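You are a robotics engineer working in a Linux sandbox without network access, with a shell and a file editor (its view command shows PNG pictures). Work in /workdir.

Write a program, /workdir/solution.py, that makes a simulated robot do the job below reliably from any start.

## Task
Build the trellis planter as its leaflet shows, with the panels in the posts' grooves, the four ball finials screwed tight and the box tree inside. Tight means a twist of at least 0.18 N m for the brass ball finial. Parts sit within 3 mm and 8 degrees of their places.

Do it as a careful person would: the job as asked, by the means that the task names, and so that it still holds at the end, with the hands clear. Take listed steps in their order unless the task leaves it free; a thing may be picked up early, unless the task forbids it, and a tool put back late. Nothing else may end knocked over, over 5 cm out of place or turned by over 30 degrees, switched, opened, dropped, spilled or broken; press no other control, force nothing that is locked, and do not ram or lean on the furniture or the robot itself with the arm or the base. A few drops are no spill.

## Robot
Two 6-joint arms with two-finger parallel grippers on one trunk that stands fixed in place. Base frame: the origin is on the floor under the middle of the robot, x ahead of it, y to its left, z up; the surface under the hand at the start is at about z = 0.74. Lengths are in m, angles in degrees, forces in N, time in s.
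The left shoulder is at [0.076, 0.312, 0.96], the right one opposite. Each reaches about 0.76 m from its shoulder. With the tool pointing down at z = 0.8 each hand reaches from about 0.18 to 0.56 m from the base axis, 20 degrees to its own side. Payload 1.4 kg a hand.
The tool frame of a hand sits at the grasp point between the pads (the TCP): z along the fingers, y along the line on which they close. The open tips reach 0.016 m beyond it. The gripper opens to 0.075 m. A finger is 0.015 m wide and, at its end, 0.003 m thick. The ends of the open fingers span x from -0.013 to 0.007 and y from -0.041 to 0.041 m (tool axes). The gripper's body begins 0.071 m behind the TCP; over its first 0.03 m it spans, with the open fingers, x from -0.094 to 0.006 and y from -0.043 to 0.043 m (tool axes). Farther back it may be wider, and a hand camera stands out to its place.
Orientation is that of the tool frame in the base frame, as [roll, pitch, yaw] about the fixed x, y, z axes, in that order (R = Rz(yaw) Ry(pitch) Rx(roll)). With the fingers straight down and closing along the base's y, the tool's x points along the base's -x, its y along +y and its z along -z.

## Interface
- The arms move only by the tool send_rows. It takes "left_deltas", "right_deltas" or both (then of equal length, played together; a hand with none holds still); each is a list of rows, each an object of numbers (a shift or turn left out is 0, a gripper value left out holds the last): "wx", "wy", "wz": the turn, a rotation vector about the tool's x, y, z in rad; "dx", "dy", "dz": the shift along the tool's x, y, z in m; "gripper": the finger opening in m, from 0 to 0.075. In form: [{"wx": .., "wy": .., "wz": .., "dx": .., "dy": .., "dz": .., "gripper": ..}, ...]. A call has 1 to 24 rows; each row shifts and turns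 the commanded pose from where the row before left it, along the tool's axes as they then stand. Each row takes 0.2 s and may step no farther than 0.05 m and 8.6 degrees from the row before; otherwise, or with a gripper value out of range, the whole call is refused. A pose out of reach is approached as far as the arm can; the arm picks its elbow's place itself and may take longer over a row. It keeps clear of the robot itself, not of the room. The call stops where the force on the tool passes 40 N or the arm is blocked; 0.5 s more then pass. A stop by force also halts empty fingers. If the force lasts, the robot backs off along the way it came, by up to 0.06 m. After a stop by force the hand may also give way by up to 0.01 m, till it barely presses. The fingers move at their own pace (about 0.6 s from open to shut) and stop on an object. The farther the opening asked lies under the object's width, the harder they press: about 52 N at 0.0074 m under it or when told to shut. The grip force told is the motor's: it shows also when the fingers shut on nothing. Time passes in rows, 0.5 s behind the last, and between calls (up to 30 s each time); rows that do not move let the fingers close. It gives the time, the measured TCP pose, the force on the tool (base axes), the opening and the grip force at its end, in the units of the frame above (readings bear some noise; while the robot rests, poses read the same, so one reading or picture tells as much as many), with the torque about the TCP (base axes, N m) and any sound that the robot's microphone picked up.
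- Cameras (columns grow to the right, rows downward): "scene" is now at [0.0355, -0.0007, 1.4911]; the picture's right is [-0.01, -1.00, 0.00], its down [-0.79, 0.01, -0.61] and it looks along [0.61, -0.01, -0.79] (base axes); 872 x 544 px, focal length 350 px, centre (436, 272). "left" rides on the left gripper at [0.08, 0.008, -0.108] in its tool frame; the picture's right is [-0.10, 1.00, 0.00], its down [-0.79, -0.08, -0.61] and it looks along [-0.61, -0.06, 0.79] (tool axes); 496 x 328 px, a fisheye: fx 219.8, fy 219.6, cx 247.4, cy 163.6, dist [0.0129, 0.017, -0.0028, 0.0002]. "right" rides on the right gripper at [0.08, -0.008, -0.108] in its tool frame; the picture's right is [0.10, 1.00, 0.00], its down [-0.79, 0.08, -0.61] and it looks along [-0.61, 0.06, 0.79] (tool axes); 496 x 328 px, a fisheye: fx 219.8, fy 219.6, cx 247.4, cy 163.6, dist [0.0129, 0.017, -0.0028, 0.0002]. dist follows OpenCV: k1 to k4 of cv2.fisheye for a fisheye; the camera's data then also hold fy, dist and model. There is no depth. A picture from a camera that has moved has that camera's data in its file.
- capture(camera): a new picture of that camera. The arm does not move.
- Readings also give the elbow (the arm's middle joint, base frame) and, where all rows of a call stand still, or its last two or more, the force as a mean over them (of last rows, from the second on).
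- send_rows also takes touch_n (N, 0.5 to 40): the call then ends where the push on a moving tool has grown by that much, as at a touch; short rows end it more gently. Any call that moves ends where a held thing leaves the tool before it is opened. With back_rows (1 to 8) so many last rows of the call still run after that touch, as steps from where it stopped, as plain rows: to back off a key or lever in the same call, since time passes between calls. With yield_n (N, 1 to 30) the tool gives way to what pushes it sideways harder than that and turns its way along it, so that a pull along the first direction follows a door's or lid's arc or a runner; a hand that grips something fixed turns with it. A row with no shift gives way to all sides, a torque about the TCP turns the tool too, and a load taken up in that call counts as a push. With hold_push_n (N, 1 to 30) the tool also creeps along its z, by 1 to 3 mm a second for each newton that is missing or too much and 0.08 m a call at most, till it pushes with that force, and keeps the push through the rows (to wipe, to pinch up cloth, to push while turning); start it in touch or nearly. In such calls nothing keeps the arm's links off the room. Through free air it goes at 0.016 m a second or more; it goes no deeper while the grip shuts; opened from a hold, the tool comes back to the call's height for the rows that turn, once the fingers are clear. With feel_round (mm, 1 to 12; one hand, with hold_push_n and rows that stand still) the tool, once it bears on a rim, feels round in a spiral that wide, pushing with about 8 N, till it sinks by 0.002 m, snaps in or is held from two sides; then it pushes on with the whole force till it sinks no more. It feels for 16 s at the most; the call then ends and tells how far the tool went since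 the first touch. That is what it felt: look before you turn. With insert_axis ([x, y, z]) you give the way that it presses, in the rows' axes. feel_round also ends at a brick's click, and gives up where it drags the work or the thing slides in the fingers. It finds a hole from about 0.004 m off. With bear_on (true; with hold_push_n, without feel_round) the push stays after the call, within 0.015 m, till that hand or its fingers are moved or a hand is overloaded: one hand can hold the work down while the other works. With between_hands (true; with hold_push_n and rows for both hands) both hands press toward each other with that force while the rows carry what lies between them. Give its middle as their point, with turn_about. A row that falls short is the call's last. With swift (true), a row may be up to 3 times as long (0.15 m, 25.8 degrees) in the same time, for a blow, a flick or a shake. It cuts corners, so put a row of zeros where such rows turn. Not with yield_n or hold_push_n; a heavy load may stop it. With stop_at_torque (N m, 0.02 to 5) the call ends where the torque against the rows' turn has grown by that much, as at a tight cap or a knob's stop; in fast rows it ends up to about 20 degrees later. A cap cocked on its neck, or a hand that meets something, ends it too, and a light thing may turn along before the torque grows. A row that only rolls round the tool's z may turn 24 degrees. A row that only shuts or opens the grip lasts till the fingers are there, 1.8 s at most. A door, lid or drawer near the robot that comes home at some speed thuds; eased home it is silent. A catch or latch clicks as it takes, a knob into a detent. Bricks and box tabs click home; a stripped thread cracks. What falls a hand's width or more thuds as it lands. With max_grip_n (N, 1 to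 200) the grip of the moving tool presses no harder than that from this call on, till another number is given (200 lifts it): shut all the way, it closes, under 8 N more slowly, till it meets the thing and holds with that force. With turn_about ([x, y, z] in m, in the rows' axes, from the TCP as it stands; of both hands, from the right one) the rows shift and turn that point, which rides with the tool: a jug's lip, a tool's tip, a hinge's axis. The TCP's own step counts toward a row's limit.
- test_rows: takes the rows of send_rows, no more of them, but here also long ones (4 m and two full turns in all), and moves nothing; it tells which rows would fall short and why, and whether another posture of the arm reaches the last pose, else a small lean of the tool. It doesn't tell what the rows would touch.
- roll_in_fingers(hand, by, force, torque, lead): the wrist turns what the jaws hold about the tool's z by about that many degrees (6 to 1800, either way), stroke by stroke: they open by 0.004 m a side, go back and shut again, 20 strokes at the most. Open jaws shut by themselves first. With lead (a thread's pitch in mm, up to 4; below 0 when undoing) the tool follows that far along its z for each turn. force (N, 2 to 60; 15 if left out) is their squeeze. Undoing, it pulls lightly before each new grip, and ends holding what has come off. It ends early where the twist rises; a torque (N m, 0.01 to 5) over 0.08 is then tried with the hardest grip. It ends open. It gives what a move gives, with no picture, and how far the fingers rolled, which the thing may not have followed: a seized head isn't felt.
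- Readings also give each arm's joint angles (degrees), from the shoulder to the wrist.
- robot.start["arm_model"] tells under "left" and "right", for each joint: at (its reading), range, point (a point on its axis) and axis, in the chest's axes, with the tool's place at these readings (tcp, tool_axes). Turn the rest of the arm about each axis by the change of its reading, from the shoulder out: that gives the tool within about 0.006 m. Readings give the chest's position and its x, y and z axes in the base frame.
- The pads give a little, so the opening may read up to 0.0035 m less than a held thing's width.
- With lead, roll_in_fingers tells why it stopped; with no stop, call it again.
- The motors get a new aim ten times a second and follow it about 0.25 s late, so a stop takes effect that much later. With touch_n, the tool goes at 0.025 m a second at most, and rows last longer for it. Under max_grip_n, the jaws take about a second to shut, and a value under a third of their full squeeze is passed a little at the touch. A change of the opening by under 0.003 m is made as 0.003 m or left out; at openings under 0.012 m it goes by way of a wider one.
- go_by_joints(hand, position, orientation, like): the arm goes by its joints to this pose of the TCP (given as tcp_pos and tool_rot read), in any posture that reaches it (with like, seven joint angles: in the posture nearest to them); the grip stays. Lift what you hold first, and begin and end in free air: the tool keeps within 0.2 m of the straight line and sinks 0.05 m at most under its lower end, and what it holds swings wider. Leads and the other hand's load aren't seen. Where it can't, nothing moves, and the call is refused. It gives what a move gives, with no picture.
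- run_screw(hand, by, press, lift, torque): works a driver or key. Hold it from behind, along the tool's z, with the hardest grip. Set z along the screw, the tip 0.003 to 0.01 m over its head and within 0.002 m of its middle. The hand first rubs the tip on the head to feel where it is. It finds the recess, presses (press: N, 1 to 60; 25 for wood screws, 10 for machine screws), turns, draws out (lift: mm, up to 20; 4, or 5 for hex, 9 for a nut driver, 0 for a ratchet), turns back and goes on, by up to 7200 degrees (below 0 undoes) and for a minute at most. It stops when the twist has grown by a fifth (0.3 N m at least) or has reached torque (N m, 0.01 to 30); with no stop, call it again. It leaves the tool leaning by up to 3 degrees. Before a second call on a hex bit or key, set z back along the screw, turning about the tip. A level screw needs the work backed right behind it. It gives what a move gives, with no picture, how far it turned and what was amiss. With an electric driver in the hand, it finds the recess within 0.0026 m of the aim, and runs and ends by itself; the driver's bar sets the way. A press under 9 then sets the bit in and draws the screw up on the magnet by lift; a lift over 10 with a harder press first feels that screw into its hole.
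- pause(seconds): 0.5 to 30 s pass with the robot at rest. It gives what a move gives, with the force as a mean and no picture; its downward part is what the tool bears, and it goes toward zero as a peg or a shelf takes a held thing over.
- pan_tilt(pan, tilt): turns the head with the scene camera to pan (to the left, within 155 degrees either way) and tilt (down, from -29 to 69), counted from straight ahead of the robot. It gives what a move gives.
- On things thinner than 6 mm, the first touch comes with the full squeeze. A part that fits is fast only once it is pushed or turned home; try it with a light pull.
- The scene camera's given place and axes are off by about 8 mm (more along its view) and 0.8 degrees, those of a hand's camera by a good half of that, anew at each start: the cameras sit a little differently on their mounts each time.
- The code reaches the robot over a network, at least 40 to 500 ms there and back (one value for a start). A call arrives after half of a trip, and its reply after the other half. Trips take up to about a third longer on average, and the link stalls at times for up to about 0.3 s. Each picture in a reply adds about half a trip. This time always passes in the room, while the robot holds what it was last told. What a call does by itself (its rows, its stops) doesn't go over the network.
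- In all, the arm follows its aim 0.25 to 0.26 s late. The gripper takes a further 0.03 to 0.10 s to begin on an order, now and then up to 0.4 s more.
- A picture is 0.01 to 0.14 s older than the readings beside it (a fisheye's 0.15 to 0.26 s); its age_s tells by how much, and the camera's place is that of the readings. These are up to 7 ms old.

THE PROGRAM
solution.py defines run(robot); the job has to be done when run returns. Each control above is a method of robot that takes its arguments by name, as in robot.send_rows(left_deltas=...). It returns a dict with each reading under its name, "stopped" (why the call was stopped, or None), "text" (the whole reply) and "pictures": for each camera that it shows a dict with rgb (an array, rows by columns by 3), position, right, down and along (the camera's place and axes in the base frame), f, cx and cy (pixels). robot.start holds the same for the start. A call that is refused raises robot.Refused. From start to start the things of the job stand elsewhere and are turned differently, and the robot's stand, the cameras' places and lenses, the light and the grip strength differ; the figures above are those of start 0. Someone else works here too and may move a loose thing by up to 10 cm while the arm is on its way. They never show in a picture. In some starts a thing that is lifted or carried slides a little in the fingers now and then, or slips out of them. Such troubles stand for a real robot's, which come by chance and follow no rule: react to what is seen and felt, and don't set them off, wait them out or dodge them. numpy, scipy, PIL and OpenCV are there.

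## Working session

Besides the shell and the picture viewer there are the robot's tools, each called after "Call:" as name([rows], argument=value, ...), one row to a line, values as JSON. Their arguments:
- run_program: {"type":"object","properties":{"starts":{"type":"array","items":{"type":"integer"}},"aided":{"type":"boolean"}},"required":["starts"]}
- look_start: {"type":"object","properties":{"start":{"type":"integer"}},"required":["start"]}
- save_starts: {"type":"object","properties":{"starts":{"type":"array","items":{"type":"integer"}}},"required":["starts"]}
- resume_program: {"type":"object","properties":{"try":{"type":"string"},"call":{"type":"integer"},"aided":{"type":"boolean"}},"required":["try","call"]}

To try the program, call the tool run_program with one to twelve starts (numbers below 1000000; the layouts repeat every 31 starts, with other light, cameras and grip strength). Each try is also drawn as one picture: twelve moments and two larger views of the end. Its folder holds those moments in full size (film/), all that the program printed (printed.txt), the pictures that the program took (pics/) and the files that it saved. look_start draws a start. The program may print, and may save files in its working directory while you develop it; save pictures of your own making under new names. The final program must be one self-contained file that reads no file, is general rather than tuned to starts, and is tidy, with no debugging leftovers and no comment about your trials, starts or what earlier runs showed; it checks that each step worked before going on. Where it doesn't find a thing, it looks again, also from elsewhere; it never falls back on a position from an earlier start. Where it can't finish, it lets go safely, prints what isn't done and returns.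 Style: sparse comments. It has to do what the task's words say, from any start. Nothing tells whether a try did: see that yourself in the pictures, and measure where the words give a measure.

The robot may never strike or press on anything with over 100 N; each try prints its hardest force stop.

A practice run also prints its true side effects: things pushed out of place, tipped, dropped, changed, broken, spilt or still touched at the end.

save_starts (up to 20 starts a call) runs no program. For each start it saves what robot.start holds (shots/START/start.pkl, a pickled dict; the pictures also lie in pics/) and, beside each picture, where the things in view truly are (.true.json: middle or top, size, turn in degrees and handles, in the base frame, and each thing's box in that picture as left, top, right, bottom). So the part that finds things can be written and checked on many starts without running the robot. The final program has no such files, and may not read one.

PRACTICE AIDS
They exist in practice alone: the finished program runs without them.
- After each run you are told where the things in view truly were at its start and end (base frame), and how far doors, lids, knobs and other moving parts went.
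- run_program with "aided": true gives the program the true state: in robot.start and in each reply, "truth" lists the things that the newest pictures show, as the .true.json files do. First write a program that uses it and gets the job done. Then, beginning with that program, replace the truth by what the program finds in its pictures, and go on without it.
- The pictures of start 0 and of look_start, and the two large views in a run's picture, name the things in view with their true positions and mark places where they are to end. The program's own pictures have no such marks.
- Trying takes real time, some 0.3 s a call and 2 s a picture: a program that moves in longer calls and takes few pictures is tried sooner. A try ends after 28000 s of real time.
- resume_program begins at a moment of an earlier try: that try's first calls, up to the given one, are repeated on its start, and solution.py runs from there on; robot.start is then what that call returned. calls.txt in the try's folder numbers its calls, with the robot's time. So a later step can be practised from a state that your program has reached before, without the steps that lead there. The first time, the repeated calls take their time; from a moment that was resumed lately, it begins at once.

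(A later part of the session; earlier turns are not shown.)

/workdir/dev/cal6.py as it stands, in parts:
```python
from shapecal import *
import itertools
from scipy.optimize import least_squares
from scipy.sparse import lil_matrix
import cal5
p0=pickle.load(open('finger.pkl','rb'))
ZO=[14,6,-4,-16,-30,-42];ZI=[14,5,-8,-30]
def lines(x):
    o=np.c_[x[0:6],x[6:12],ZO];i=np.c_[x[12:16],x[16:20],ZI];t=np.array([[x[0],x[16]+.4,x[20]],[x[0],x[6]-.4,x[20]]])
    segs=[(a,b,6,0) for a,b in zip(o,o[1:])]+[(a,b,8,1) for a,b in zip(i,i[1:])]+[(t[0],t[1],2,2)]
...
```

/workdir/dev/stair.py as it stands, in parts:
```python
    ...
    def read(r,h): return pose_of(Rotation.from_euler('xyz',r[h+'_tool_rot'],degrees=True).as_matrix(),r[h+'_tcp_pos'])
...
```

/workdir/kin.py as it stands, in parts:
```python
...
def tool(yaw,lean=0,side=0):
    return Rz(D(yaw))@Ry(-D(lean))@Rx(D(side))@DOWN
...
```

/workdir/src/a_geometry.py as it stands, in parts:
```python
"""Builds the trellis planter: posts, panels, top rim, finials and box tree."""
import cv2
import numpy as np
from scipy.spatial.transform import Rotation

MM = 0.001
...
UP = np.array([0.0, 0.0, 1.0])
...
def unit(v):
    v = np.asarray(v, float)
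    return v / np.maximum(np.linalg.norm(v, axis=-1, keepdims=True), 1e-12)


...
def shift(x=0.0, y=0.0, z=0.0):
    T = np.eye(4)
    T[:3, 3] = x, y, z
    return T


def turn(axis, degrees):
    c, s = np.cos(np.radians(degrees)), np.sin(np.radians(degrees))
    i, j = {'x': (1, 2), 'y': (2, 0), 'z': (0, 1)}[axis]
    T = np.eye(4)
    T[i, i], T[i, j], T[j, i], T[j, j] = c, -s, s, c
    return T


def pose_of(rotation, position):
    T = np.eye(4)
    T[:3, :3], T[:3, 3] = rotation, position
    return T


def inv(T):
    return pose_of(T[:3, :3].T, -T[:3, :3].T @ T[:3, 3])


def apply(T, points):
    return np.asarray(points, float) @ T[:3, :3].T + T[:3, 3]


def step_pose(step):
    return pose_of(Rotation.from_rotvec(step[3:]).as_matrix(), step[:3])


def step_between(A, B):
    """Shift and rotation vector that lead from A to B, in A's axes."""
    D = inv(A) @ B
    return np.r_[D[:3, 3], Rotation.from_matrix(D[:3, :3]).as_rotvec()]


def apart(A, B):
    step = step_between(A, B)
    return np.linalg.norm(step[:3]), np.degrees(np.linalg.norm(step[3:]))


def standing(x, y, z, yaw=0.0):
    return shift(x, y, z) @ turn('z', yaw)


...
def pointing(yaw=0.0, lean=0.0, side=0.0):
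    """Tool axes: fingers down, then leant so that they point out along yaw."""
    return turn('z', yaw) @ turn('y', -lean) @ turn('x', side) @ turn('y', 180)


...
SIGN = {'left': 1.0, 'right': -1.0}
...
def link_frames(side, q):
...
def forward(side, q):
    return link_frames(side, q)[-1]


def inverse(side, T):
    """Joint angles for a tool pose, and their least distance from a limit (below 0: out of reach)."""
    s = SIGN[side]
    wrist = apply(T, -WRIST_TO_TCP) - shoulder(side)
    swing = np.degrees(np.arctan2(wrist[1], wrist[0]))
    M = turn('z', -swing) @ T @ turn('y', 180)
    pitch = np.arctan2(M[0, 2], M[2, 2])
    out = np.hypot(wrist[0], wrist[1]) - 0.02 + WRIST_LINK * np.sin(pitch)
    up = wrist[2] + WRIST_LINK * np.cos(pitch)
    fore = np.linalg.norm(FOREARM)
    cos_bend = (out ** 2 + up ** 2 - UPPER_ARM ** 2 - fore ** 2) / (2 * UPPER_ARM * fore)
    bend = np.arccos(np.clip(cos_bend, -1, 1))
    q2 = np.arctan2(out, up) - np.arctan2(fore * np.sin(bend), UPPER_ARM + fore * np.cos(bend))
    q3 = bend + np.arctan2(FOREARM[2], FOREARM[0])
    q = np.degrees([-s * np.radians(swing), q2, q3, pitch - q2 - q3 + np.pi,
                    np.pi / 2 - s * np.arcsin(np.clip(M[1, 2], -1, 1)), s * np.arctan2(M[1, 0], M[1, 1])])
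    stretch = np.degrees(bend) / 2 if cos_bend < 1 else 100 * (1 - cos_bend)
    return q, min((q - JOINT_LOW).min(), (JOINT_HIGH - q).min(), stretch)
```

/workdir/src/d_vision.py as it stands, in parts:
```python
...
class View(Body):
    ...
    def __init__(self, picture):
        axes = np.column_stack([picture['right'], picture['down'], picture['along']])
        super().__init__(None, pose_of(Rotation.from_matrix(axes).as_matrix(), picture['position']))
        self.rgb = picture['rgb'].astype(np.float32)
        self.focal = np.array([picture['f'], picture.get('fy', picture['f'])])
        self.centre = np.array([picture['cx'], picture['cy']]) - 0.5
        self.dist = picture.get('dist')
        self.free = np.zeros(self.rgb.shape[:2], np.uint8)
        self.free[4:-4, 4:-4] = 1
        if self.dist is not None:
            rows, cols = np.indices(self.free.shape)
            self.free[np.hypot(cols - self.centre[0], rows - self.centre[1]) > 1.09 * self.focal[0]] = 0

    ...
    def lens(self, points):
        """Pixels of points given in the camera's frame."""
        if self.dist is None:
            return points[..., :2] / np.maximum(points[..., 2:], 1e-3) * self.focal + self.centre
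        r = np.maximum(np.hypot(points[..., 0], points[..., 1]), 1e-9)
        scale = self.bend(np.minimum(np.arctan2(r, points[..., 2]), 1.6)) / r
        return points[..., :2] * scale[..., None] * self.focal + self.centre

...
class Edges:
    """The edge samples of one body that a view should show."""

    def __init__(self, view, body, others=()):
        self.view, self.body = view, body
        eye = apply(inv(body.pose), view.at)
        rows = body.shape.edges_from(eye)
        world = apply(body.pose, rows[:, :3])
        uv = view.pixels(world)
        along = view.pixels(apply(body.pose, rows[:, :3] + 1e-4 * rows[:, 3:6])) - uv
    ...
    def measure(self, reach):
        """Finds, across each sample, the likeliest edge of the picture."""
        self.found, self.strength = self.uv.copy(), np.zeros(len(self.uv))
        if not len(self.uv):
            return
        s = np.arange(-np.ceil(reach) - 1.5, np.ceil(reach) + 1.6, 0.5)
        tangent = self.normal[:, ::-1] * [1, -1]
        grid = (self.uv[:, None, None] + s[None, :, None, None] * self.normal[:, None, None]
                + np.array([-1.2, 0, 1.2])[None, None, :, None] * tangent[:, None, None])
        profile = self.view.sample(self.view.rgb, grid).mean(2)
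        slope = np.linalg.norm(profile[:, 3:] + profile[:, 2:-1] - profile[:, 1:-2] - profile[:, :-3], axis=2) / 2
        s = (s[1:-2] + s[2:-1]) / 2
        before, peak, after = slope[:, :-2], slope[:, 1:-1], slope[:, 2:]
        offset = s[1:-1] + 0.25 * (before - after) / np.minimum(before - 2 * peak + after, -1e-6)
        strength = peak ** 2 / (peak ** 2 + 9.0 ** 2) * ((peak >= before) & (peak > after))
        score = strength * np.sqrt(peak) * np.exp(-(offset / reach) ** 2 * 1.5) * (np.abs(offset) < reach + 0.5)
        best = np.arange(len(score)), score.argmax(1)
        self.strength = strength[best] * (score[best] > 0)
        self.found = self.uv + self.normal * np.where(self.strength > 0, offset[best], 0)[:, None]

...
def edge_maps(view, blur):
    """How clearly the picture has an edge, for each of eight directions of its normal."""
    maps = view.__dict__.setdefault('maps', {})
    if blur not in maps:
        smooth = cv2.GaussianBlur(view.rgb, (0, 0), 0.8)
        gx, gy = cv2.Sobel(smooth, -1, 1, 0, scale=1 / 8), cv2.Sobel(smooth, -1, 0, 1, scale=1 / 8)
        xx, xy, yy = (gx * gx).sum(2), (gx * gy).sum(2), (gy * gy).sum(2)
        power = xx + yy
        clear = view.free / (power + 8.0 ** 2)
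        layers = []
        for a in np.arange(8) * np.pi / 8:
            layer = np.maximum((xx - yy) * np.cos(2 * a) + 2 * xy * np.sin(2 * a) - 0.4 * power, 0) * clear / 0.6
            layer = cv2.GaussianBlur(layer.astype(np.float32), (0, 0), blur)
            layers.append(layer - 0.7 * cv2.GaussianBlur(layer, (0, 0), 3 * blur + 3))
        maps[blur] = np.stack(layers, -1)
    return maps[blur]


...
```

View /workdir/v/a.png

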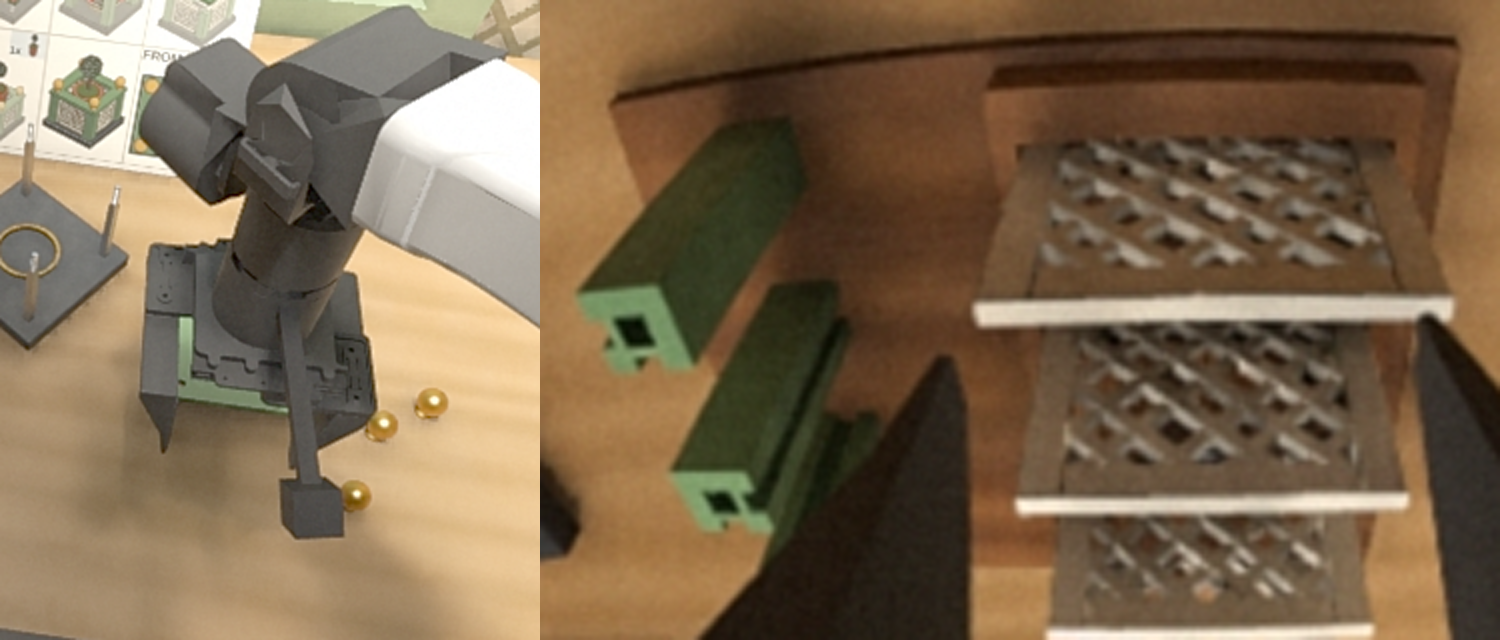

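```bash
cd /workdir; rm src/d_vision.py; python - <<'E'
s=open('src/a_geometry.py').read()
s=s.replace('''import cv2
import numpy as np
from scipy.spatial.transform import Rotation
''','''import itertools

import cv2
import numpy as np
from scipy.linalg import block_diag
from scipy.spatial import ConvexHull
from scipy.spatial.transform import Rotation
''')
s=s.replace('''def standing(''','''def between(A, B, share):
    return A @ step_pose(step_between(A, B) * share)


def standing(''')
s=s.replace('''def inverse(side, T):''','''def joint_twists(side, q, about):
    """Motion of the point `about` and turn of the tool for one radian of each joint."""
    s, columns = SIGN[side], []
    for frame, axis, sign in zip(link_frames(side, q), (2, 1, 1, 1, 0, 2), (-s, 1, 1, 1, s, s)):
        spin = sign * frame[:3, axis]
        columns.append(np.r_[np.cross(spin, about - frame[:3, 3]), spin])
    return np.array(columns).T


def inverse(side, T):''')
open('src/a_geometry.py','w').write(s)
E
cat > src/b_shapes.py <<'E'


# ---------------------------------------------------------------- shapes

class Shape:
    """A part's edges as sample points and its bulk as convex solids. Given in mm, kept in m."""

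    def __init__(self, spacing=2.5):
        self.spacing = spacing * MM
        self.samples = np.zeros((0, 13))
        self.cones, self.balls, self.solids = [], [], []
        self.skin = np.zeros((0, 3))

    def edge(self, a, b, face1, face2, weight=1.0):
        a, b = np.array(a) * MM, np.array(b) * MM
        count = max(2, round(np.linalg.norm(b - a) / self.spacing))
        rows = [np.r_[a + f * (b - a), unit(b - a), face1, face2, weight]
                for f in (np.arange(count) + 0.75) / (count + 0.5)]
        self.samples = np.vstack([self.samples, rows])

    def outline(self, corners, z, face, weight=1.0):
        """A level polygon; material lies to the left of its sides."""
        for a, b in zip(corners, np.roll(corners, -1, axis=0)):
            self.edge([*a, z], [*b, z], face, unit([b[1] - a[1], a[0] - b[0], 0]), weight)

    def uprights(self, corners, z0, z1, weight=1.0):
        for a, b, c in zip(np.roll(corners, 1, axis=0), corners, np.roll(corners, -1, axis=0)):
            n1, n2 = unit([b[1] - a[1], a[0] - b[0], 0]), unit([c[1] - b[1], b[0] - c[0], 0])
            if np.cross(n1, n2)[2] > 0:
                self.edge([*b, z0], [*b, z1], n1, n2, weight)

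    def circle(self, centre, radius, face, outward=1.0, weight=1.0):
        ways = np.c_[ring(1.0, max(10, round(2 * np.pi * radius * MM / self.spacing)))]
        rows = [np.r_[(np.array(centre) + radius * np.r_[way, 0]) * MM, -way[1], way[0], 0, face, outward * way, 0, weight]
                for way in ways]
        self.samples = np.vstack([self.samples, rows])

    def cone(self, centre, z0, r0, z1, r1, weight=1.0):
        self.cones.append((np.array(centre) * MM, z0 * MM, r0 * MM, z1 * MM, r1 * MM, weight))

    def ball(self, centre, radius, lowest, weight=1.0):
        self.balls.append((np.array(centre) * MM, radius * MM, lowest * MM, weight))

    def solid(self, corners):
        corners = np.array(corners) * MM
        hull = ConvexHull(corners)
        self.solids.append(np.unique(hull.equations.round(7), axis=0))
        for i, j in {tuple(sorted(pair)) for face in hull.simplices for pair in itertools.combinations(face, 2)}:
            count = int(np.linalg.norm(corners[i] - corners[j]) / (12 * MM)) + 2
            self.skin = np.vstack([self.skin, np.linspace(corners[i], corners[j], count)])
        self.skin = np.unique(self.skin.round(5), axis=0)

    def prism(self, corners, z0, z1, top=None):
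        top = corners if top is None else top
        self.solid([[*c, z0] for c in corners] + [[*c, z1] for c in top])

    def edges_from(self, eye):
        """Points, tangents and weights of the edges that face the eye."""
        point, tangent, n1, n2 = (self.samples[:, i:i + 3] for i in (0, 3, 6, 9))
        sight = unit(eye - point)
        facing = np.maximum((sight * n1).sum(1), (sight * n2).sum(1)) > 0.08
        parts = [np.c_[point, tangent, self.samples[:, 12]][facing]]
        for centre, z0, r0, z1, r1, weight in self.cones:
            count = max(2, round((z1 - z0) / self.spacing))
            f = (np.arange(count) + 0.75) / (count + 0.5)
            slope, off = (r1 - r0) / (z1 - z0), eye[:2] - centre
            cosine = (r0 + slope * (eye[2] - z0)) / np.linalg.norm(off)
            for side in (1, -1) if abs(cosine) < 0.95 else ():
                a = np.arctan2(off[1], off[0]) + side * np.arccos(cosine)
                out = np.array([np.cos(a), np.sin(a), 0])
                point = np.r_[centre, z0] + np.outer(f * (z1 - z0), UP) + np.outer(r0 + f * (r1 - r0), out)
                parts.append(np.c_[point, np.tile(np.r_[unit(UP + slope * out), weight], (count, 1))])
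        for centre, radius, lowest, weight in self.balls:
            sight, sine = unit(eye - centre), radius / np.linalg.norm(eye - centre)
            across = unit(np.cross(sight, [0.1, 0.2, 1]))
            ways = ring(1.0, max(24, round(7 * radius / self.spacing))) @ [across, np.cross(sight, across)]
            point = centre + radius * (sine * sight + np.sqrt(1 - sine ** 2) * ways)
            parts.append(np.c_[point, np.cross(sight, ways), np.full(len(ways), weight)][point[:, 2] > lowest])
        return np.vstack(parts)

    def hides(self, eye, points):
        hidden = np.zeros(len(points), bool)
        for planes in self.solids:
            height = points @ planes[:, :3].T + planes[:, 3]
            rate = planes[:, :3] @ eye + planes[:, 3] - height
            crossing = -height / np.where(np.abs(rate) < 1e-9, 1e-9, rate)
            enter = np.where(rate < -1e-9, crossing, 0).max(1)
            hidden |= np.where(rate < -1e-9, 1, crossing).min(1) > np.maximum(enter, 0)
        return hidden

    def distance(self, points):
        """A lower bound on how far the nearest of the points lies outside."""
        return min(((points @ planes[:, :3].T + planes[:, 3]).max(1).min() for planes in self.solids), default=1.0)


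def square(half_x, half_y=None, centre=(0.0, 0.0)):
    half_y = half_x if half_y is None else half_y
    return np.array([[-half_x, -half_y], [half_x, -half_y], [half_x, half_y], [-half_x, half_y]]) + centre


def ring(radius, count=12):
    angles = np.arange(count) * 2 * np.pi / count
    return radius * np.column_stack([np.cos(angles), np.sin(angles)])


def base_shape():
    shape = Shape(3.0)
    shape.outline(square(75.3), 18, UP)
    shape.outline(square(75.6), 0, -UP, 0.3)
    shape.uprights(square(75.3), 2, 16, 0.3)
    shape.prism(square(74.8), 0.5, 17.5)
    shape.circle([0, 0, 23], 31.9, UP, -1, 0.3)
    for corner in square(56):
        shape.uprights(square(4, centre=corner), 20, 95, 0.5)
        shape.cone(corner, 112, 2.5, 131, 2.5)
        shape.prism(square(3.6, centre=corner), 18, 102)
        shape.prism(ring(2.1, 6) + corner, 102, 133)
    return shape


def post_shape():
    shape, h, g, d = Shape(2.0), 12, 3.8, 7.55
    section = np.array([[-h, -h], [h, -h], [h, -g], [d, -g], [d, g], [h, g],
                        [h, h], [g, h], [g, d], [-g, d], [-g, h], [-h, h]])
    shape.outline(section, 86, UP, 1.5)
    shape.outline(square(4.5)[::-1], 86, UP, 1.5)
    shape.outline(section, 0, -UP, 0.7)
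    shape.uprights(section, 1, 85, 0.5)
    shape.prism(square(11.6), 0.4, 85.6)
    return shape


def panel_shape():
    shape = Shape(2.5)
    shape.outline(square(47.5, 3), 85, UP)
    shape.outline(square(47.5, 3), 0, -UP, 0.5)
    shape.uprights(square(47.5, 3), 1, 84, 0.5)
    shape.prism(square(47.1, 2.7), 0.4, 84.6)
    return shape


def rack_shape():
    shape = Shape(5.0)
    shape.outline(square(112.5, 125, (0, 75)), 8, UP, 0.3)
    shape.prism(square(112, 124.5, (0, 75)), 0, 7.5)
    shape.prism(square(103, 57, (0, 130)), 7, 26)
    return shape


def rim_shape():
    shape = Shape(3.0)
    shape.outline(square(71), 10, UP)
    shape.outline(square(71), 0, -UP, 0.5)
    shape.uprights(square(71), 1, 9, 0.5)
    shape.outline(square(44)[::-1], 10, UP)
    for corner in square(56):
        shape.circle([*corner, 10], 3.5, UP, -1)
    for quarter in range(4):
        shape.prism(square(70.6, 13.1, (0, 57.5)) @ turn('z', 90 * quarter)[:2, :2], 0.4, 9.6)
    return shape


def rest_shape():
    shape = Shape()
    shape.prism(square(75, 60), 0, 16)
    return shape


def finial_shape():
    shape = Shape(2.0)
    shape.ball([0, 0, BALL_HEIGHT / MM], 12.5, 9)
    shape.solid([[*c, z] for z, r in ((0.5, 7), (14, 10), (20.5, 12), (27, 10), (32, 3)) for c in ring(r, 8)])
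    return shape


def tree_shape():
    shape = Shape(3.0)
    shape.cone([0, 0], 3, 28.2, 58, 35.5)
    shape.circle([0, 0, 0], 28, -UP, 1, 0.5)
    shape.circle([0, 0, 72], 39, UP)
    shape.cone([0, 0], 80, 3.5, 135, 3.5, 0.5)
    shape.ball([0, 0, CROWN_HEIGHT / MM], 26, 146, 0.3)
    shape.prism(ring(27.5), 0.5, 71, ring(37))
    shape.solid([[*c, CROWN_HEIGHT / MM + z] for z, r in ((-23, 8), (-12, 21), (12, 21), (23, 8)) for c in ring(r, 8)])
    return shape


def finger_shapes(mirror):
    """One finger, from its pad's plane outward: the edges that the hand's camera sees, and its bulk."""
    outer = np.array([[5.82, 3.24, 14], [6.26, 4.36, 6], [5.73, 6.41, -4], [7.16, 8.08, -16],
                      [6.34, 15.08, -30], [6.45, 19.87, -42]])
    inner = np.array([[-6.53, 0.21, 14], [-14.38, 0.1, 5], [-26.04, 0.71, -8], [-45.76, 2.1, -30]])
    tip = np.array([[5.82, 0.6, 15.85], [5.82, 2.85, 15.85]])
    flip, toward_camera = np.array([1, mirror, 1]), unit([0.6, 0, -0.8])
    edges, bulk = Shape(1.8), Shape()
    for line in (outer, inner, tip):
        for a, b in zip(line * flip, line[1:] * flip):
            edges.edge(a, b, toward_camera, toward_camera, 2.0 if line is tip else 1.0)
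    for z0, z1 in ((17, -16), (-16, -72)):
        corners = []
        for z in (z0, z1):
            back = np.interp(z, [-72, -30, -8, 17], [-85, -47, -27.5, -6])
            thick = np.interp(z, [-72, -16, 17], [36, 10, 4.5])
            corners += [[x, y, z] for x in (8, back) for y in (-1, thick if x > 0 else 0.8 * thick)]
        bulk.solid(np.array(corners) * flip)
    return edges, bulk


def hand_shape():
    shape = Shape()
    shape.prism(square(52, 68, (-43, 0)), -110, -67)
    shape.prism(ring(36, 8) + [-44, 0], -200, -110)
    return shape


def camera_shape():
    shape = Shape()
    shape.prism(square(18), -34, 2)
    return shape


SLAB_TOP, POST_TOP, RIM_TOP, STUD_TOP = 18 * MM, 104 * MM, 114 * MM, 133 * MM
POST_LENGTH, PANEL_HEIGHT, ROD_OFFSET = 86 * MM, 85 * MM, 56 * MM
BALL_HEIGHT, CROWN_HEIGHT = 20.5 * MM, 168 * MM
SHAPES = {'base': base_shape(), 'post': post_shape(), 'panel': panel_shape(), 'rack': rack_shape(),
          'rim': rim_shape(), 'rest': rest_shape(), 'finial': finial_shape(), 'tree': tree_shape()}
E
cat > src/c_estimate.py <<'E'


# ---------------------------------------------------------------- pictures

class View:
    """A picture and the frame of the camera that took it."""

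    def __init__(self, picture, camera):
        self.camera = camera
        self.rgb = picture['rgb'].astype(np.float32)
        self.focal = np.array([picture['f'], picture.get('fy', picture['f'])])
        self.centre = np.array([picture['cx'], picture['cy']]) - 0.5
        self.dist = picture.get('dist')
        self.maps = {}
        self.usable = np.zeros(self.rgb.shape[:2], np.uint8)
        self.usable[4:-4, 4:-4] = 1
        if self.dist is not None:
            rows, cols = np.indices(self.usable.shape)
            self.usable[np.hypot(cols - self.centre[0], rows - self.centre[1]) > 1.09 * self.focal[0]] = 0

    def bend(self, theta):
        k, t2 = self.dist, theta ** 2
        return theta * (1 + t2 * (k[0] + t2 * (k[1] + t2 * (k[2] + t2 * k[3]))))

    def lens(self, points):
        """Pixels of points given in the camera's frame."""
        if self.dist is None:
            return points[..., :2] / np.maximum(points[..., 2:], 1e-3) * self.focal + self.centre
        r = np.maximum(np.hypot(points[..., 0], points[..., 1]), 1e-9)
        scale = self.bend(np.minimum(np.arctan2(r, points[..., 2]), 1.6)) / r
        return points[..., :2] * scale[..., None] * self.focal + self.centre

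    def pixels(self, points):
        return self.lens(apply(inv(self.camera.pose), points))

    def look_up(self, image, pixels):
        height, width = image.shape[:2]
        cols = np.clip(pixels[..., 0] + 0.5, 0, width - 1).astype(int)
        rows = np.clip(pixels[..., 1] + 0.5, 0, height - 1).astype(int)
        return image[rows, cols]

    def sample(self, image, pixels):
        flat = pixels.reshape(len(pixels), -1, 2).astype(np.float32)
        values = cv2.remap(image, flat, None, cv2.INTER_CUBIC, borderMode=cv2.BORDER_REPLICATE)
        return values.reshape(pixels.shape[:-1] + image.shape[2:])

    def edge_maps(self, blur):
        """How clearly the picture has an edge, for each of eight directions of its normal."""
        if blur not in self.maps:
            smooth = cv2.GaussianBlur(self.rgb, (0, 0), 0.8)
            gx, gy = cv2.Sobel(smooth, -1, 1, 0, scale=1 / 8), cv2.Sobel(smooth, -1, 0, 1, scale=1 / 8)
            xx, xy, yy = (gx * gx).sum(2), (gx * gy).sum(2), (gy * gy).sum(2)
            clear = self.usable / (xx + yy + 8.0 ** 2) / 0.6
            layers = []
            for a in np.arange(8) * np.pi / 4:
                layer = np.maximum((xx - yy) * np.cos(a) + 2 * xy * np.sin(a) - 0.4 * (xx + yy), 0) * clear
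                layer = cv2.GaussianBlur(layer.astype(np.float32), (0, 0), blur)
                layers.append(layer - 0.7 * cv2.GaussianBlur(layer, (0, 0), 3 * blur + 3))
            self.maps[blur] = np.stack(layers, -1)
        return self.maps[blur]

    def edge_scores(self, points, tangents, weights, moves, blur):
        """Mean edge evidence for the points under each of several rigid moves."""
        maps, scores = self.edge_maps(blur), []
        to_camera = (inv(self.camera.pose) @ moves).astype(np.float32)
        both = np.vstack([points, points + MM * tangents]).astype(np.float32)
        for part in np.array_split(to_camera, len(moves) * len(points) // 200000 + 1):
            uv = self.lens(both @ part[:, :3, :3].transpose(0, 2, 1) + part[:, None, :3, 3])
            uv, along = uv[:, :len(points)], uv[:, len(points):] - uv[:, :len(points)]
            layer = np.rint(np.arctan2(along[..., 0], -along[..., 1]) * 8 / np.pi).astype(int) % 8
            cols = np.clip(uv[..., 0] + 0.5, 0, maps.shape[1] - 1).astype(int)
            rows = np.clip(uv[..., 1] + 0.5, 0, maps.shape[0] - 1).astype(int)
            scores.append(maps[rows, cols, layer] @ weights / weights.sum())
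        return np.concatenate(scores)


def camera_pose(picture):
    axes = np.column_stack([picture['right'], picture['down'], picture['along']])
    return pose_of(Rotation.from_matrix(axes).as_matrix(), picture['position'])


class Edges:
    """The edge samples of one body that a view should show."""

    def __init__(self, view, body, screens):
        self.view, self.body = view, body
        pose, eye = body.pose, view.camera.at
        rows = body.shape.edges_from(apply(inv(pose), eye))
        world, tangents = apply(pose, rows[:, :3]), rows[:, 3:6] @ pose[:3, :3].T
        uv = view.pixels(world)
        along = (view.pixels(world + 1e-4 * tangents) - uv) / 1e-4
        keep = view.look_up(view.usable, uv) > 0
        for screen in {body, *screens}:
            to_screen = inv(screen.pose)
            keep[keep] = ~screen.shape.hides(apply(to_screen, eye), apply(to_screen, world[keep]))
        density = np.clip(np.linalg.norm(along, axis=1) * body.shape.spacing / 2.5, 0.1, 1.3)
        self.points, self.tangents, self.uv = rows[keep, :3], tangents[keep], uv[keep]
        self.normal, self.weight = unit(along[keep, ::-1] * [1, -1]), (rows[:, 6] * density)[keep]
        self.found, self.strength = self.uv.copy(), np.zeros(len(self.uv))

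    def world(self):
        return apply(self.body.pose, self.points)

    def measure(self, reach):
        """Finds, across each sample, the likeliest edge of the picture."""
        if not len(self.uv):
            return self
        s = np.arange(-np.ceil(reach) - 1.5, np.ceil(reach) + 1.6, 0.5)
        tangent = self.normal[:, ::-1] * [1, -1]
        grid = (self.uv[:, None, None] + s[None, :, None, None] * self.normal[:, None, None]
                + np.array([-1.2, 0, 1.2])[None, None, :, None] * tangent[:, None, None])
        profile = self.view.sample(self.view.rgb, grid).mean(2)
        slope = np.linalg.norm(profile[:, 3:] + profile[:, 2:-1] - profile[:, 1:-2] - profile[:, :-3], axis=2) / 2
        s = (s[1:-2] + s[2:-1]) / 2
        before, peak, after = slope[:, :-2], slope[:, 1:-1], slope[:, 2:]
        offset = s[1:-1] + 0.25 * (before - after) / np.minimum(before - 2 * peak + after, -1e-6)
        strength = peak ** 2 / (peak ** 2 + FAINT_EDGE ** 2) * ((peak >= before) & (peak > after))
        score = strength * np.sqrt(peak) * np.exp(-(offset / reach) ** 2 * 1.5) * (np.abs(offset) < reach + 0.5)
        best = np.arange(len(score)), score.argmax(1)
        self.strength = strength[best] * (score[best] > 0)
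        self.found = self.uv + self.normal * np.where(self.strength > 0, offset[best], 0)[:, None]
        return self

    def misses(self):
        return ((self.found - self.view.pixels(self.world())) * self.normal).sum(1)

    def slopes(self, about):
        """How far each sample moves across its edge for a shift of the body and a turn about a point."""
        world = self.world()
        uv = self.view.pixels(world + 1e-5 * np.eye(4, 3, -1)[:, None])
        slope = ((uv[1:] - uv[0]) * self.normal).sum(2).T / 1e-5
        return np.c_[slope, np.cross(world - about, slope)]

    def hits(self):
        return float((self.weight * self.strength * (np.abs(self.misses()) < 1.0)).sum())


FAINT_EDGE, EDGE_NOISE = 8.0, 1.2


# ---------------------------------------------------------------- estimating poses

def doubt(shifts, turns):
    """Standard deviations of a pose, from mm and degrees."""
    return np.r_[np.broadcast_to(shifts, 3) * MM, np.radians(np.broadcast_to(turns, 3))]


class Frame:
    """A pose on a parent frame. Its errors are a shift and a turn about `pivot`, in its own axes."""

    def __init__(self, parent, local, shape=None, pivot=(0.0, 0.0, 0.0)):
        self.parent, self.local, self.shape, self.pivot = parent, local, shape, shift(*pivot)

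    @property
    def pose(self):
        return self.local if self.parent is None else self.parent.pose @ self.local

    @property
    def at(self):
        return self.pose[:3, 3]

    def move(self, step):
        self.local = self.local @ self.pivot @ step_pose(step) @ inv(self.pivot)

    def twists(self, about):
        frame = self.pose @ self.pivot
        axes = frame[:3, :3]
        return np.block([[axes, np.cross(axes.T, about - frame[:3, 3]).T], [np.zeros((3, 3)), axes]])


class JointErrors(Frame):
    """The tool's frame; its errors are those of the arm's joint readings, in degrees."""

    def __init__(self, parent, arm, errors):
        super().__init__(parent, np.array(errors, float))
        self.arm = arm

    @property
    def pose(self):
        return self.arm.pose

    def move(self, step):
        self.local = self.local + step

    def twists(self, about):
        return joint_twists(self.arm.side, self.arm.joints, about) * np.pi / 180


class Estimate:
    """A Kalman filter over all uncertain frames, fed by the edges that the pictures show."""

    def __init__(self):
        self.slots, self.cov = {}, np.zeros((0, 0))
        self.random = np.random.default_rng(0)

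    def forget(self, frame, spread, keep=0.0):
        """Sets how uncertain a frame is; `keep` is the share of its old error that stays."""
        if frame not in self.slots:
            self.slots[frame] = slice(len(self.cov), len(self.cov) + 6)
            self.cov = block_diag(self.cov, np.zeros((6, 6)))
        slot = self.slots[frame]
        self.cov[slot] *= np.reshape(keep, (-1, 1))
        self.cov[:, slot] *= keep
        self.cov[slot, slot] += np.diag(np.square(spread))
        return frame

    def loosen(self, frame, spread):
        self.forget(frame, spread, 1.0)

    def twists(self, frame, about):
        result = np.zeros((6, len(self.cov)))
        while frame is not None:
            if frame in self.slots:
                result[:, self.slots[frame]] = frame.twists(about)
            frame = frame.parent
        return result

    def relative(self, body, other, about):
        return self.twists(body, about) - self.twists(other, about)

    def move(self, step):
        for frame, slot in self.slots.items():
            if step[slot].any():
                frame.move(step[slot])

    def state(self):
        return [frame.local for frame in self.slots], self.cov.copy()

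    def restore(self, state):
        for frame, local in zip(self.slots, state[0]):
            frame.local = local
        self.cov = state[1].copy()

    def candidates(self, view, bodies, screens, count=3):
        """The likeliest places of the bodies, taken as one, each as a move in the world."""
        sets = [Edges(view, body, screens) for body in bodies]
        points, tangents = np.vstack([e.world() for e in sets]), np.vstack([e.tangents for e in sets])
        weights = np.concatenate([e.weight for e in sets])
        if weights.sum() < LEAST_EDGE:
            return []
        some = self.random.permutation(len(points))[:160]
        points, tangents, weights, centre = points[some], tangents[some], weights[some], points.mean(0)
        relative = self.relative(bodies[0], view.camera, centre)
        root = np.linalg.cholesky(relative @ self.cov @ relative.T + 1e-13 * np.eye(6))
        flow = (view.pixels(points + 1e-3 * (root[:3].T[:, None] + np.cross(root[3:].T[:, None], points - centre)))
                - view.pixels(points)).reshape(6, -1) / 1e-3
        power, axes = np.linalg.eigh(flow @ flow.T / len(points))
        size = np.sqrt(np.maximum(power, 1e-6))
        if size.max() < 0.6:
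            return [np.eye(4)]

        def moves(draws):
            twists = draws @ (root @ axes).T
            result = np.tile(np.eye(4), (len(draws), 1, 1))
            result[:, :3, :3] = Rotation.from_rotvec(twists[:, 3:]).as_matrix()
            result[:, :3, 3] = centre + twists[:, :3] - result[:, :3, :3] @ centre
            return result

        def ranked(draws, blur):
            scores = view.edge_scores(points, tangents, weights, moves(draws), blur)
            return draws[np.argsort(0.001 * (draws ** 2).sum(1) - scores)]

        blur = 1.3 if np.prod(1 + 2.5 * size) < 15000 else 2.6
        total = int(np.clip(np.prod(1 + 3.2 * size / blur), 300, 25000))
        draws = ranked(self.random.normal(0, 1.4, (total, 6)) * (size > 0.3), blur)
        for stride in (blur, 0.8):
            seeds = distinct(draws, size, 2.0, 16)
            near = self.random.normal(0, 1, (80, 1, 6)) * np.minimum(0.6 * stride / size, 0.7)
            draws = ranked(np.vstack([seeds, (seeds + near).reshape(-1, 6)]), 1.3)
        return moves(distinct(draws, size, 3.0, count))

    def displace(self, view, body, move):
        """Makes the least change of the unknowns that moves the body so against the camera."""
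        wanted, total = inv(view.camera.pose) @ move @ body.pose, np.zeros(len(self.cov))
        for _ in range(2):
            goal, pose = view.camera.pose @ wanted, body.pose
            twist = np.r_[goal[:3, 3] - pose[:3, 3], Rotation.from_matrix(goal[:3, :3] @ pose[:3, :3].T).as_rotvec()]
            relative = self.relative(body, view.camera, pose[:3, 3])
            spread = relative @ self.cov @ relative.T + np.diag(doubt(0.2, 0.1) ** 2)
            step = self.cov @ relative.T @ np.linalg.solve(spread, twist)
            self.move(step)
            total += step
        return total

    def fit(self, view, bodies, screens, change):
        """Lays the bodies' edges on the picture's. Returns the share of edges that the picture confirms."""
        identity = np.eye(len(self.cov))
        for reach in (3.0, 2.0, 1.4, 1.4):
            sets = [Edges(view, body, screens).measure(reach) for body in bodies]
            for scale in (0.5 * reach, 0.3 * reach):
                information, pull = np.zeros_like(self.cov), np.zeros(len(self.cov))
                for edges in sets:
                    about, miss = edges.body.at, edges.misses()
                    relative, slopes = self.relative(edges.body, view.camera, about), edges.slopes(about)
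                    weight = edges.weight * edges.strength / (1 + (miss / scale) ** 2) / EDGE_NOISE ** 2
                    information += relative.T @ (slopes.T * weight) @ slopes @ relative
                    pull += relative.T @ (slopes.T @ (weight * miss))
                system = identity + self.cov @ information
                wanted = np.linalg.solve(system, self.cov @ (pull + information @ change))
                self.move(wanted - change)
                change = wanted
        cov = np.linalg.solve(system, self.cov)
        self.cov = (cov + cov.T) / 2
        return sum(e.hits() for e in sets) / (sum(e.weight.sum() for e in sets) + 2.0)

    def find(self, view, bodies, screens, least=0.4):
        """Looks for the bodies near where they are expected, and keeps what it learns if they are there."""
        before = self.state()
        best, found = 0.0, before
        for move in self.candidates(view, bodies, screens):
            agreement = self.fit(view, bodies, screens, self.displace(view, bodies[0], move))
            if agreement > best + 0.01:
                best, found = agreement, self.state()
            self.restore(before)
        if best >= least:
            self.restore(found)
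        return best


LEAST_EDGE = 8.0


def distinct(draws, scale, gap, count):
    """The first draws that lie at least `gap` apart."""
    chosen, draws = [], draws[:3000]
    while len(draws) and len(chosen) < count:
        chosen.append(draws[0])
        draws = draws[np.linalg.norm((draws - draws[0]) * scale, axis=1) > gap]
    return np.array(chosen)
E
cat > src/d_arm.py <<'E'


# ---------------------------------------------------------------- arms

class Trouble(Exception):
    """A step could not be done."""


FRICTION = np.array([0.35, 1.1, 1.1, 0.88, 0.68, 0.6])
BACKLASH = np.array([0.13, 0.08, 0.08, 0.05, 0.05, 0.1])
JOINT_BIAS = np.array([0.0, 0.0, 1.7, -1.8, 0.0, 0.0])
JOINT_DOUBT = np.array([1.0, 1.2, 1.4, 1.8, 1.4, 2.2])
JOINT_PLAY = np.array([0.08, 0.12, 0.15, 0.2, 0.15, 0.2])
ROW_KEYS = ('dx', 'dy', 'dz', 'wx', 'wy', 'wz')
FULL_OPENING = 75 * MM


def read_pose(reply, side):
    rotation = Rotation.from_euler('xyz', reply[side + '_tool_rot'], degrees=True)
    return pose_of(rotation.as_matrix(), reply[side + '_tcp_pos'])


class Arm:
    """One arm, moved in true poses: it allows for the joints' errors, friction and sag."""

    def __init__(self, robot, side, estimate):
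        self.robot, self.side, self.estimate = robot, side, estimate
        self.errors = estimate.forget(JointErrors(None, self, JOINT_BIAS), JOINT_DOUBT)
        self.tool = estimate.forget(JointErrors(self.errors, self, np.zeros(6)), JOINT_PLAY)
        mount = inv(read_pose(robot.start, side)) @ camera_pose(robot.start['pictures'][side])
        self.camera = estimate.forget(Frame(self.tool, mount), doubt((3.5, 3.5, 5.5), 0.4))
        shapes = [finger_shapes(mirror) for mirror in (1, -1)]
        self.outlines = [Frame(self.tool, np.eye(4), edges) for edges, _ in shapes]
        self.fingers = [Frame(self.tool, np.eye(4), bulk) for _, bulk in shapes]
        self.bulk = [*self.fingers, Frame(self.tool, np.eye(4), hand_shape())]
        self.housing = Frame(self.tool, mount, camera_shape())
        self.reading = inverse(side, read_pose(robot.start, side))[0]
        self.slack, self.sag, self.friction = np.zeros(6), np.zeros(6), FRICTION.copy()
        self.command, self.held = None, None
        self.take(robot.start)

    @property
    def joints(self):
        return self.reading + self.slack + self.errors.local + self.tool.local

    @property
    def pose(self):
        return forward(self.side, self.joints)

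    def margin(self, pose):
        return inverse(self.side, pose)[1]

    def take(self, reply, through=()):
        """Takes in a reply's readings; `through` are the readings passed on the way."""
        way = np.diff([self.reading, *through, inverse(self.side, read_pose(reply, self.side))[0]], axis=0)
        for step in way:
            self.slack = np.clip(self.slack - step, -BACKLASH, BACKLASH)
        self.reading = self.reading + way.sum(0)
        keep = np.exp(-np.abs(way).sum() / 60)
        self.tool.local = self.tool.local * keep
        self.estimate.forget(self.tool, JOINT_PLAY * np.sqrt(1 - keep ** 2), keep)
        self.estimate.loosen(self.errors, np.full(6, 0.04 * np.sqrt(1 - keep ** 2)))
        self.gap = reply[self.side + '_finger_gap']
        for finger, mirror in zip(self.outlines + self.fingers, (1, -1, 1, -1)):
            finger.local = shift(y=mirror * self.gap / 2)

    def resync(self):
        """Sets the commanded pose, which a stop leaves unknown, to where the arm is."""
        pose = forward(self.side, self.reading + self.sag)
        position = pose[:3, 3].round(4)
        angles = Rotation.from_matrix(pose[:3, :3]).as_euler('xyz', degrees=True).round(1)
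        self.take(self.robot.go_by_joints(hand=self.side, position=position.tolist(), orientation=angles.tolist()))
        self.command = pose_of(Rotation.from_euler('xyz', angles, degrees=True).as_matrix(), position)

    def send(self, aims, opening=None, through=()):
        """Plays one row for each joint aim. Returns whether all of them ran."""
        if self.command is None:
            self.resync()
        rows = []
        for aim in aims:
            goal = forward(self.side, aim)
            distance, angle = apart(self.command, goal)
            for left in range(int(max(distance / 0.048, angle / 8.3)) + 1, 0, -1):
                step = (step_between(self.command, goal) / left).round(4)
                self.command = self.command @ step_pose(step)
                rows.append(dict(zip(ROW_KEYS, step.tolist())))
        if opening is not None:
            rows[0]['gripper'] = opening
        for first in range(0, len(rows), 24):
            reply = self.robot.send_rows(**{self.side + '_deltas': rows[first:first + 24]})
            if reply['stopped'] or cut_short(reply):
                self.take(reply)
                self.resync()
                return False
        self.take(reply, through)
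        return True

    def follow(self, path, opening=None, free=True, relax=True):
        """Moves through true joint angles, one row each. In free air it learns from where it ends."""
        path = np.vstack([self.joints, path]) - self.errors.local - self.tool.local
        speed = np.diff(path, axis=0)
        pace = np.abs(speed).max(1, keepdims=True)
        way = np.clip(speed / (pace + 1e-6) * pace.sum() / 0.1, -1, 1)
        readings = path[1:] + way * BACKLASH - (1 - np.abs(way)) * self.slack
        aims = list(readings + way * self.friction + self.sag)
        aims += [aims[-1]] * 2 + [readings[-1] + self.sag] * relax
        done = self.send(aims, opening, readings[:-3])
        moving = np.abs(speed[-8:].sum(0)) > 0.8
        if done and free:
            error = np.clip(readings[-1] - self.reading, -1.5, 1.5) * moving
            self.friction = np.clip(self.friction + 0.12 * error * way[-1], 0.6 * FRICTION, 1.5 * FRICTION)
            self.sag += 0.3 * error
        return done

    def line(self, *poses, speed=0.02, **options):
        """Moves along straight lines; `speed` is the longest row."""
        path, start = [], self.pose
        for goal in poses:
            distance, angle = apart(start, goal)
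            path += [between(start, goal, share) for share in eased(max(distance / speed, angle / (250 * speed)))]
            start = goal
        solved = [inverse(self.side, pose) for pose in path]
        if min(margin for _, margin in solved) < min(0.0, self.margin(self.pose)):
            raise Trouble('a pose is out of reach')
        return self.follow([q for q, _ in solved], **options)

    def swing(self, goal, **options):
        """Moves straight in joint space."""
        start, (end, margin) = self.joints, inverse(self.side, goal)
        if margin < 0:
            raise Trouble('a pose is out of reach')
        distance, angle = apart(self.pose, goal)
        rows = max(distance / 0.03, angle / 6.5, np.abs(end - start).max() / 7)
        return self.follow([start + share * (end - start) for share in eased(rows)], **options)

    def relax(self):
        """Stops pressing on whatever the hand touches."""
        return self.send([self.reading + self.sag])

    def grip(self, opening):
        self.take(self.robot.send_rows(**{self.side + '_deltas': [{'gripper': float(opening)}]}))


def eased(rows):
    """Shares of a move, row by row, that start and end gently; `rows` is its length at full speed."""
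    steps = np.r_[0.35, 0.7, np.ones(int(np.ceil(max(rows - 2.2, 0)))), 0.7, 0.35, 0.15]
    if rows < 1:
        steps = np.ones(int(4 + 3 * rows))
    return np.cumsum(steps) / steps.sum()


def cut_short(reply):
    return 'commanded pose' in reply['text']
E
```

```text
(no output)
```

```bash
cd /workdir; cat > dev/dv2.py <<'E'
import glob,pickle,json,sys,os,gzip,io
import cv2,numpy as np
def load(names,dev=True):
    g={'__name__':'sol'}
    for f in sorted(glob.glob('/workdir/src/*.py')):
        if os.path.basename(f)[0] in names: exec(compile(open(f).read(),f,'exec'),g)
    if dev: exec(compile(open('/workdir/dev/common.py').read(),'common','exec'),g)
    g.pop('__name__')
    return g
def mosaic(ims, cols, out=None):
    h=max(i.shape[0] for i in ims); w=max(i.shape[1] for i in ims)
    rows=(len(ims)+cols-1)//cols
    M=np.zeros((rows*h,cols*w,3),np.uint8)
    for k,i in enumerate(ims):
        M[(k//cols)*h:(k//cols)*h+i.shape[0],(k%cols)*w:(k%cols)*w+i.shape[1]]=i
    if out: cv2.imwrite(out,M)
    return M
def truth(st):
    th={}
    for t in json.load(open(f'/workdir/shots/{st}/pics/000_scene.true.json'))['things']: th.setdefault(t['name'],[]).append(t)
    return th
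np.set_printoptions(suppress=True,linewidth=190,precision=2)
E
cat > dev/common.py <<'E'

# ================= dev only
import pickle, gzip, io, base64, time as _time
def _shapes():
    return {id(s):k for k,s in SHAPES.items()}
class _P(pickle.Pickler):
    def persistent_id(self,o):
        if isinstance(o,type) and globals().get(o.__name__) is o and o.__name__[0]!='_' and o.__name__ not in('Rotation','ConvexHull'): return ('c',o.__name__)
        if type(o).__name__=='_Rec': return ('r','')
        if type(o).__name__=='Shape' and id(o) in _shapes(): return ('s',_shapes()[id(o)])
class _U(pickle.Unpickler):
    robot=None
    def persistent_load(self,p):
        return globals()[p[1]] if p[0]=='c' else SHAPES[p[1]] if p[0]=='s' else self.robot
def dumps(o):
    b=io.BytesIO();_P(b,4).dump(o);return gzip.compress(b.getvalue(),1)
def loads(b,robot=None):
    u=_U(io.BytesIO(gzip.decompress(b)));u.robot=robot;return u.load()
def overlay(view,bodies,screens,s=2):
    im=cv2.resize((255*(np.clip(view.rgb,0,255)/255)**.75).astype(np.uint8)[...,::-1],None,fx=s,fy=s,interpolation=cv2.INTER_CUBIC)
    for b in bodies:
        e=Edges(view,b,screens).measure(1.4)
        if not len(e.uv): continue
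        for p,k in zip(e.uv,(np.abs(e.misses())<1)&(e.strength>.3)):
            cv2.circle(im,tuple(np.int32((p+.5)*s*16-8).tolist()),10 if s<3 else 16,(255,255,0) if k else (255,0,255),-1,cv2.LINE_AA,4)
    return im
def brief(T):
    r=Rotation.from_matrix(T[:3,:3]).as_euler('xyz',degrees=True)
    return '[%.1f %.1f %.1f | %.1f %.1f %.1f]'%(*(T[:3,3]*1000),*r)
E
python - <<'E'
import sys;sys.path.insert(0,'dev')
from dv2 import *
globals().update(load('abcd'))
for z in (.825,.847):
  for lean in (0,10,20,30,45):
    o=[]
    for side in (0,3,6,9,12):
        best=0
        for sg in (1,):
            for d in np.arange(.45,.62,.001):
                T=shift(.06+d,.3+.04,z)@turn('y',-side)@pointing(90*sg,lean)
                if inverse('left',T)[1]>4: best=max(best,d)
        o.append(best)
    print(z,lean,np.array(o)*1000)
E
```

```text
0.825 0 [517. 529. 542. 555. 568.]
0.825 10 [521. 534. 547. 560. 573.]
0.825 20 [523. 536. 549. 562. 575.]
0.825 30 [523. 536. 549. 561. 574.]
0.825 45 [516. 530. 542. 554. 566.]
0.847 0 [510. 524. 537. 550. 563.]
0.847 10 [514. 529. 542. 555. 568.]
0.847 20 [516. 531. 544. 557. 570.]
0.847 30 [516. 531. 544. 556. 569.]
0.847 45 [508. 523. 537. 549. 561.]
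```

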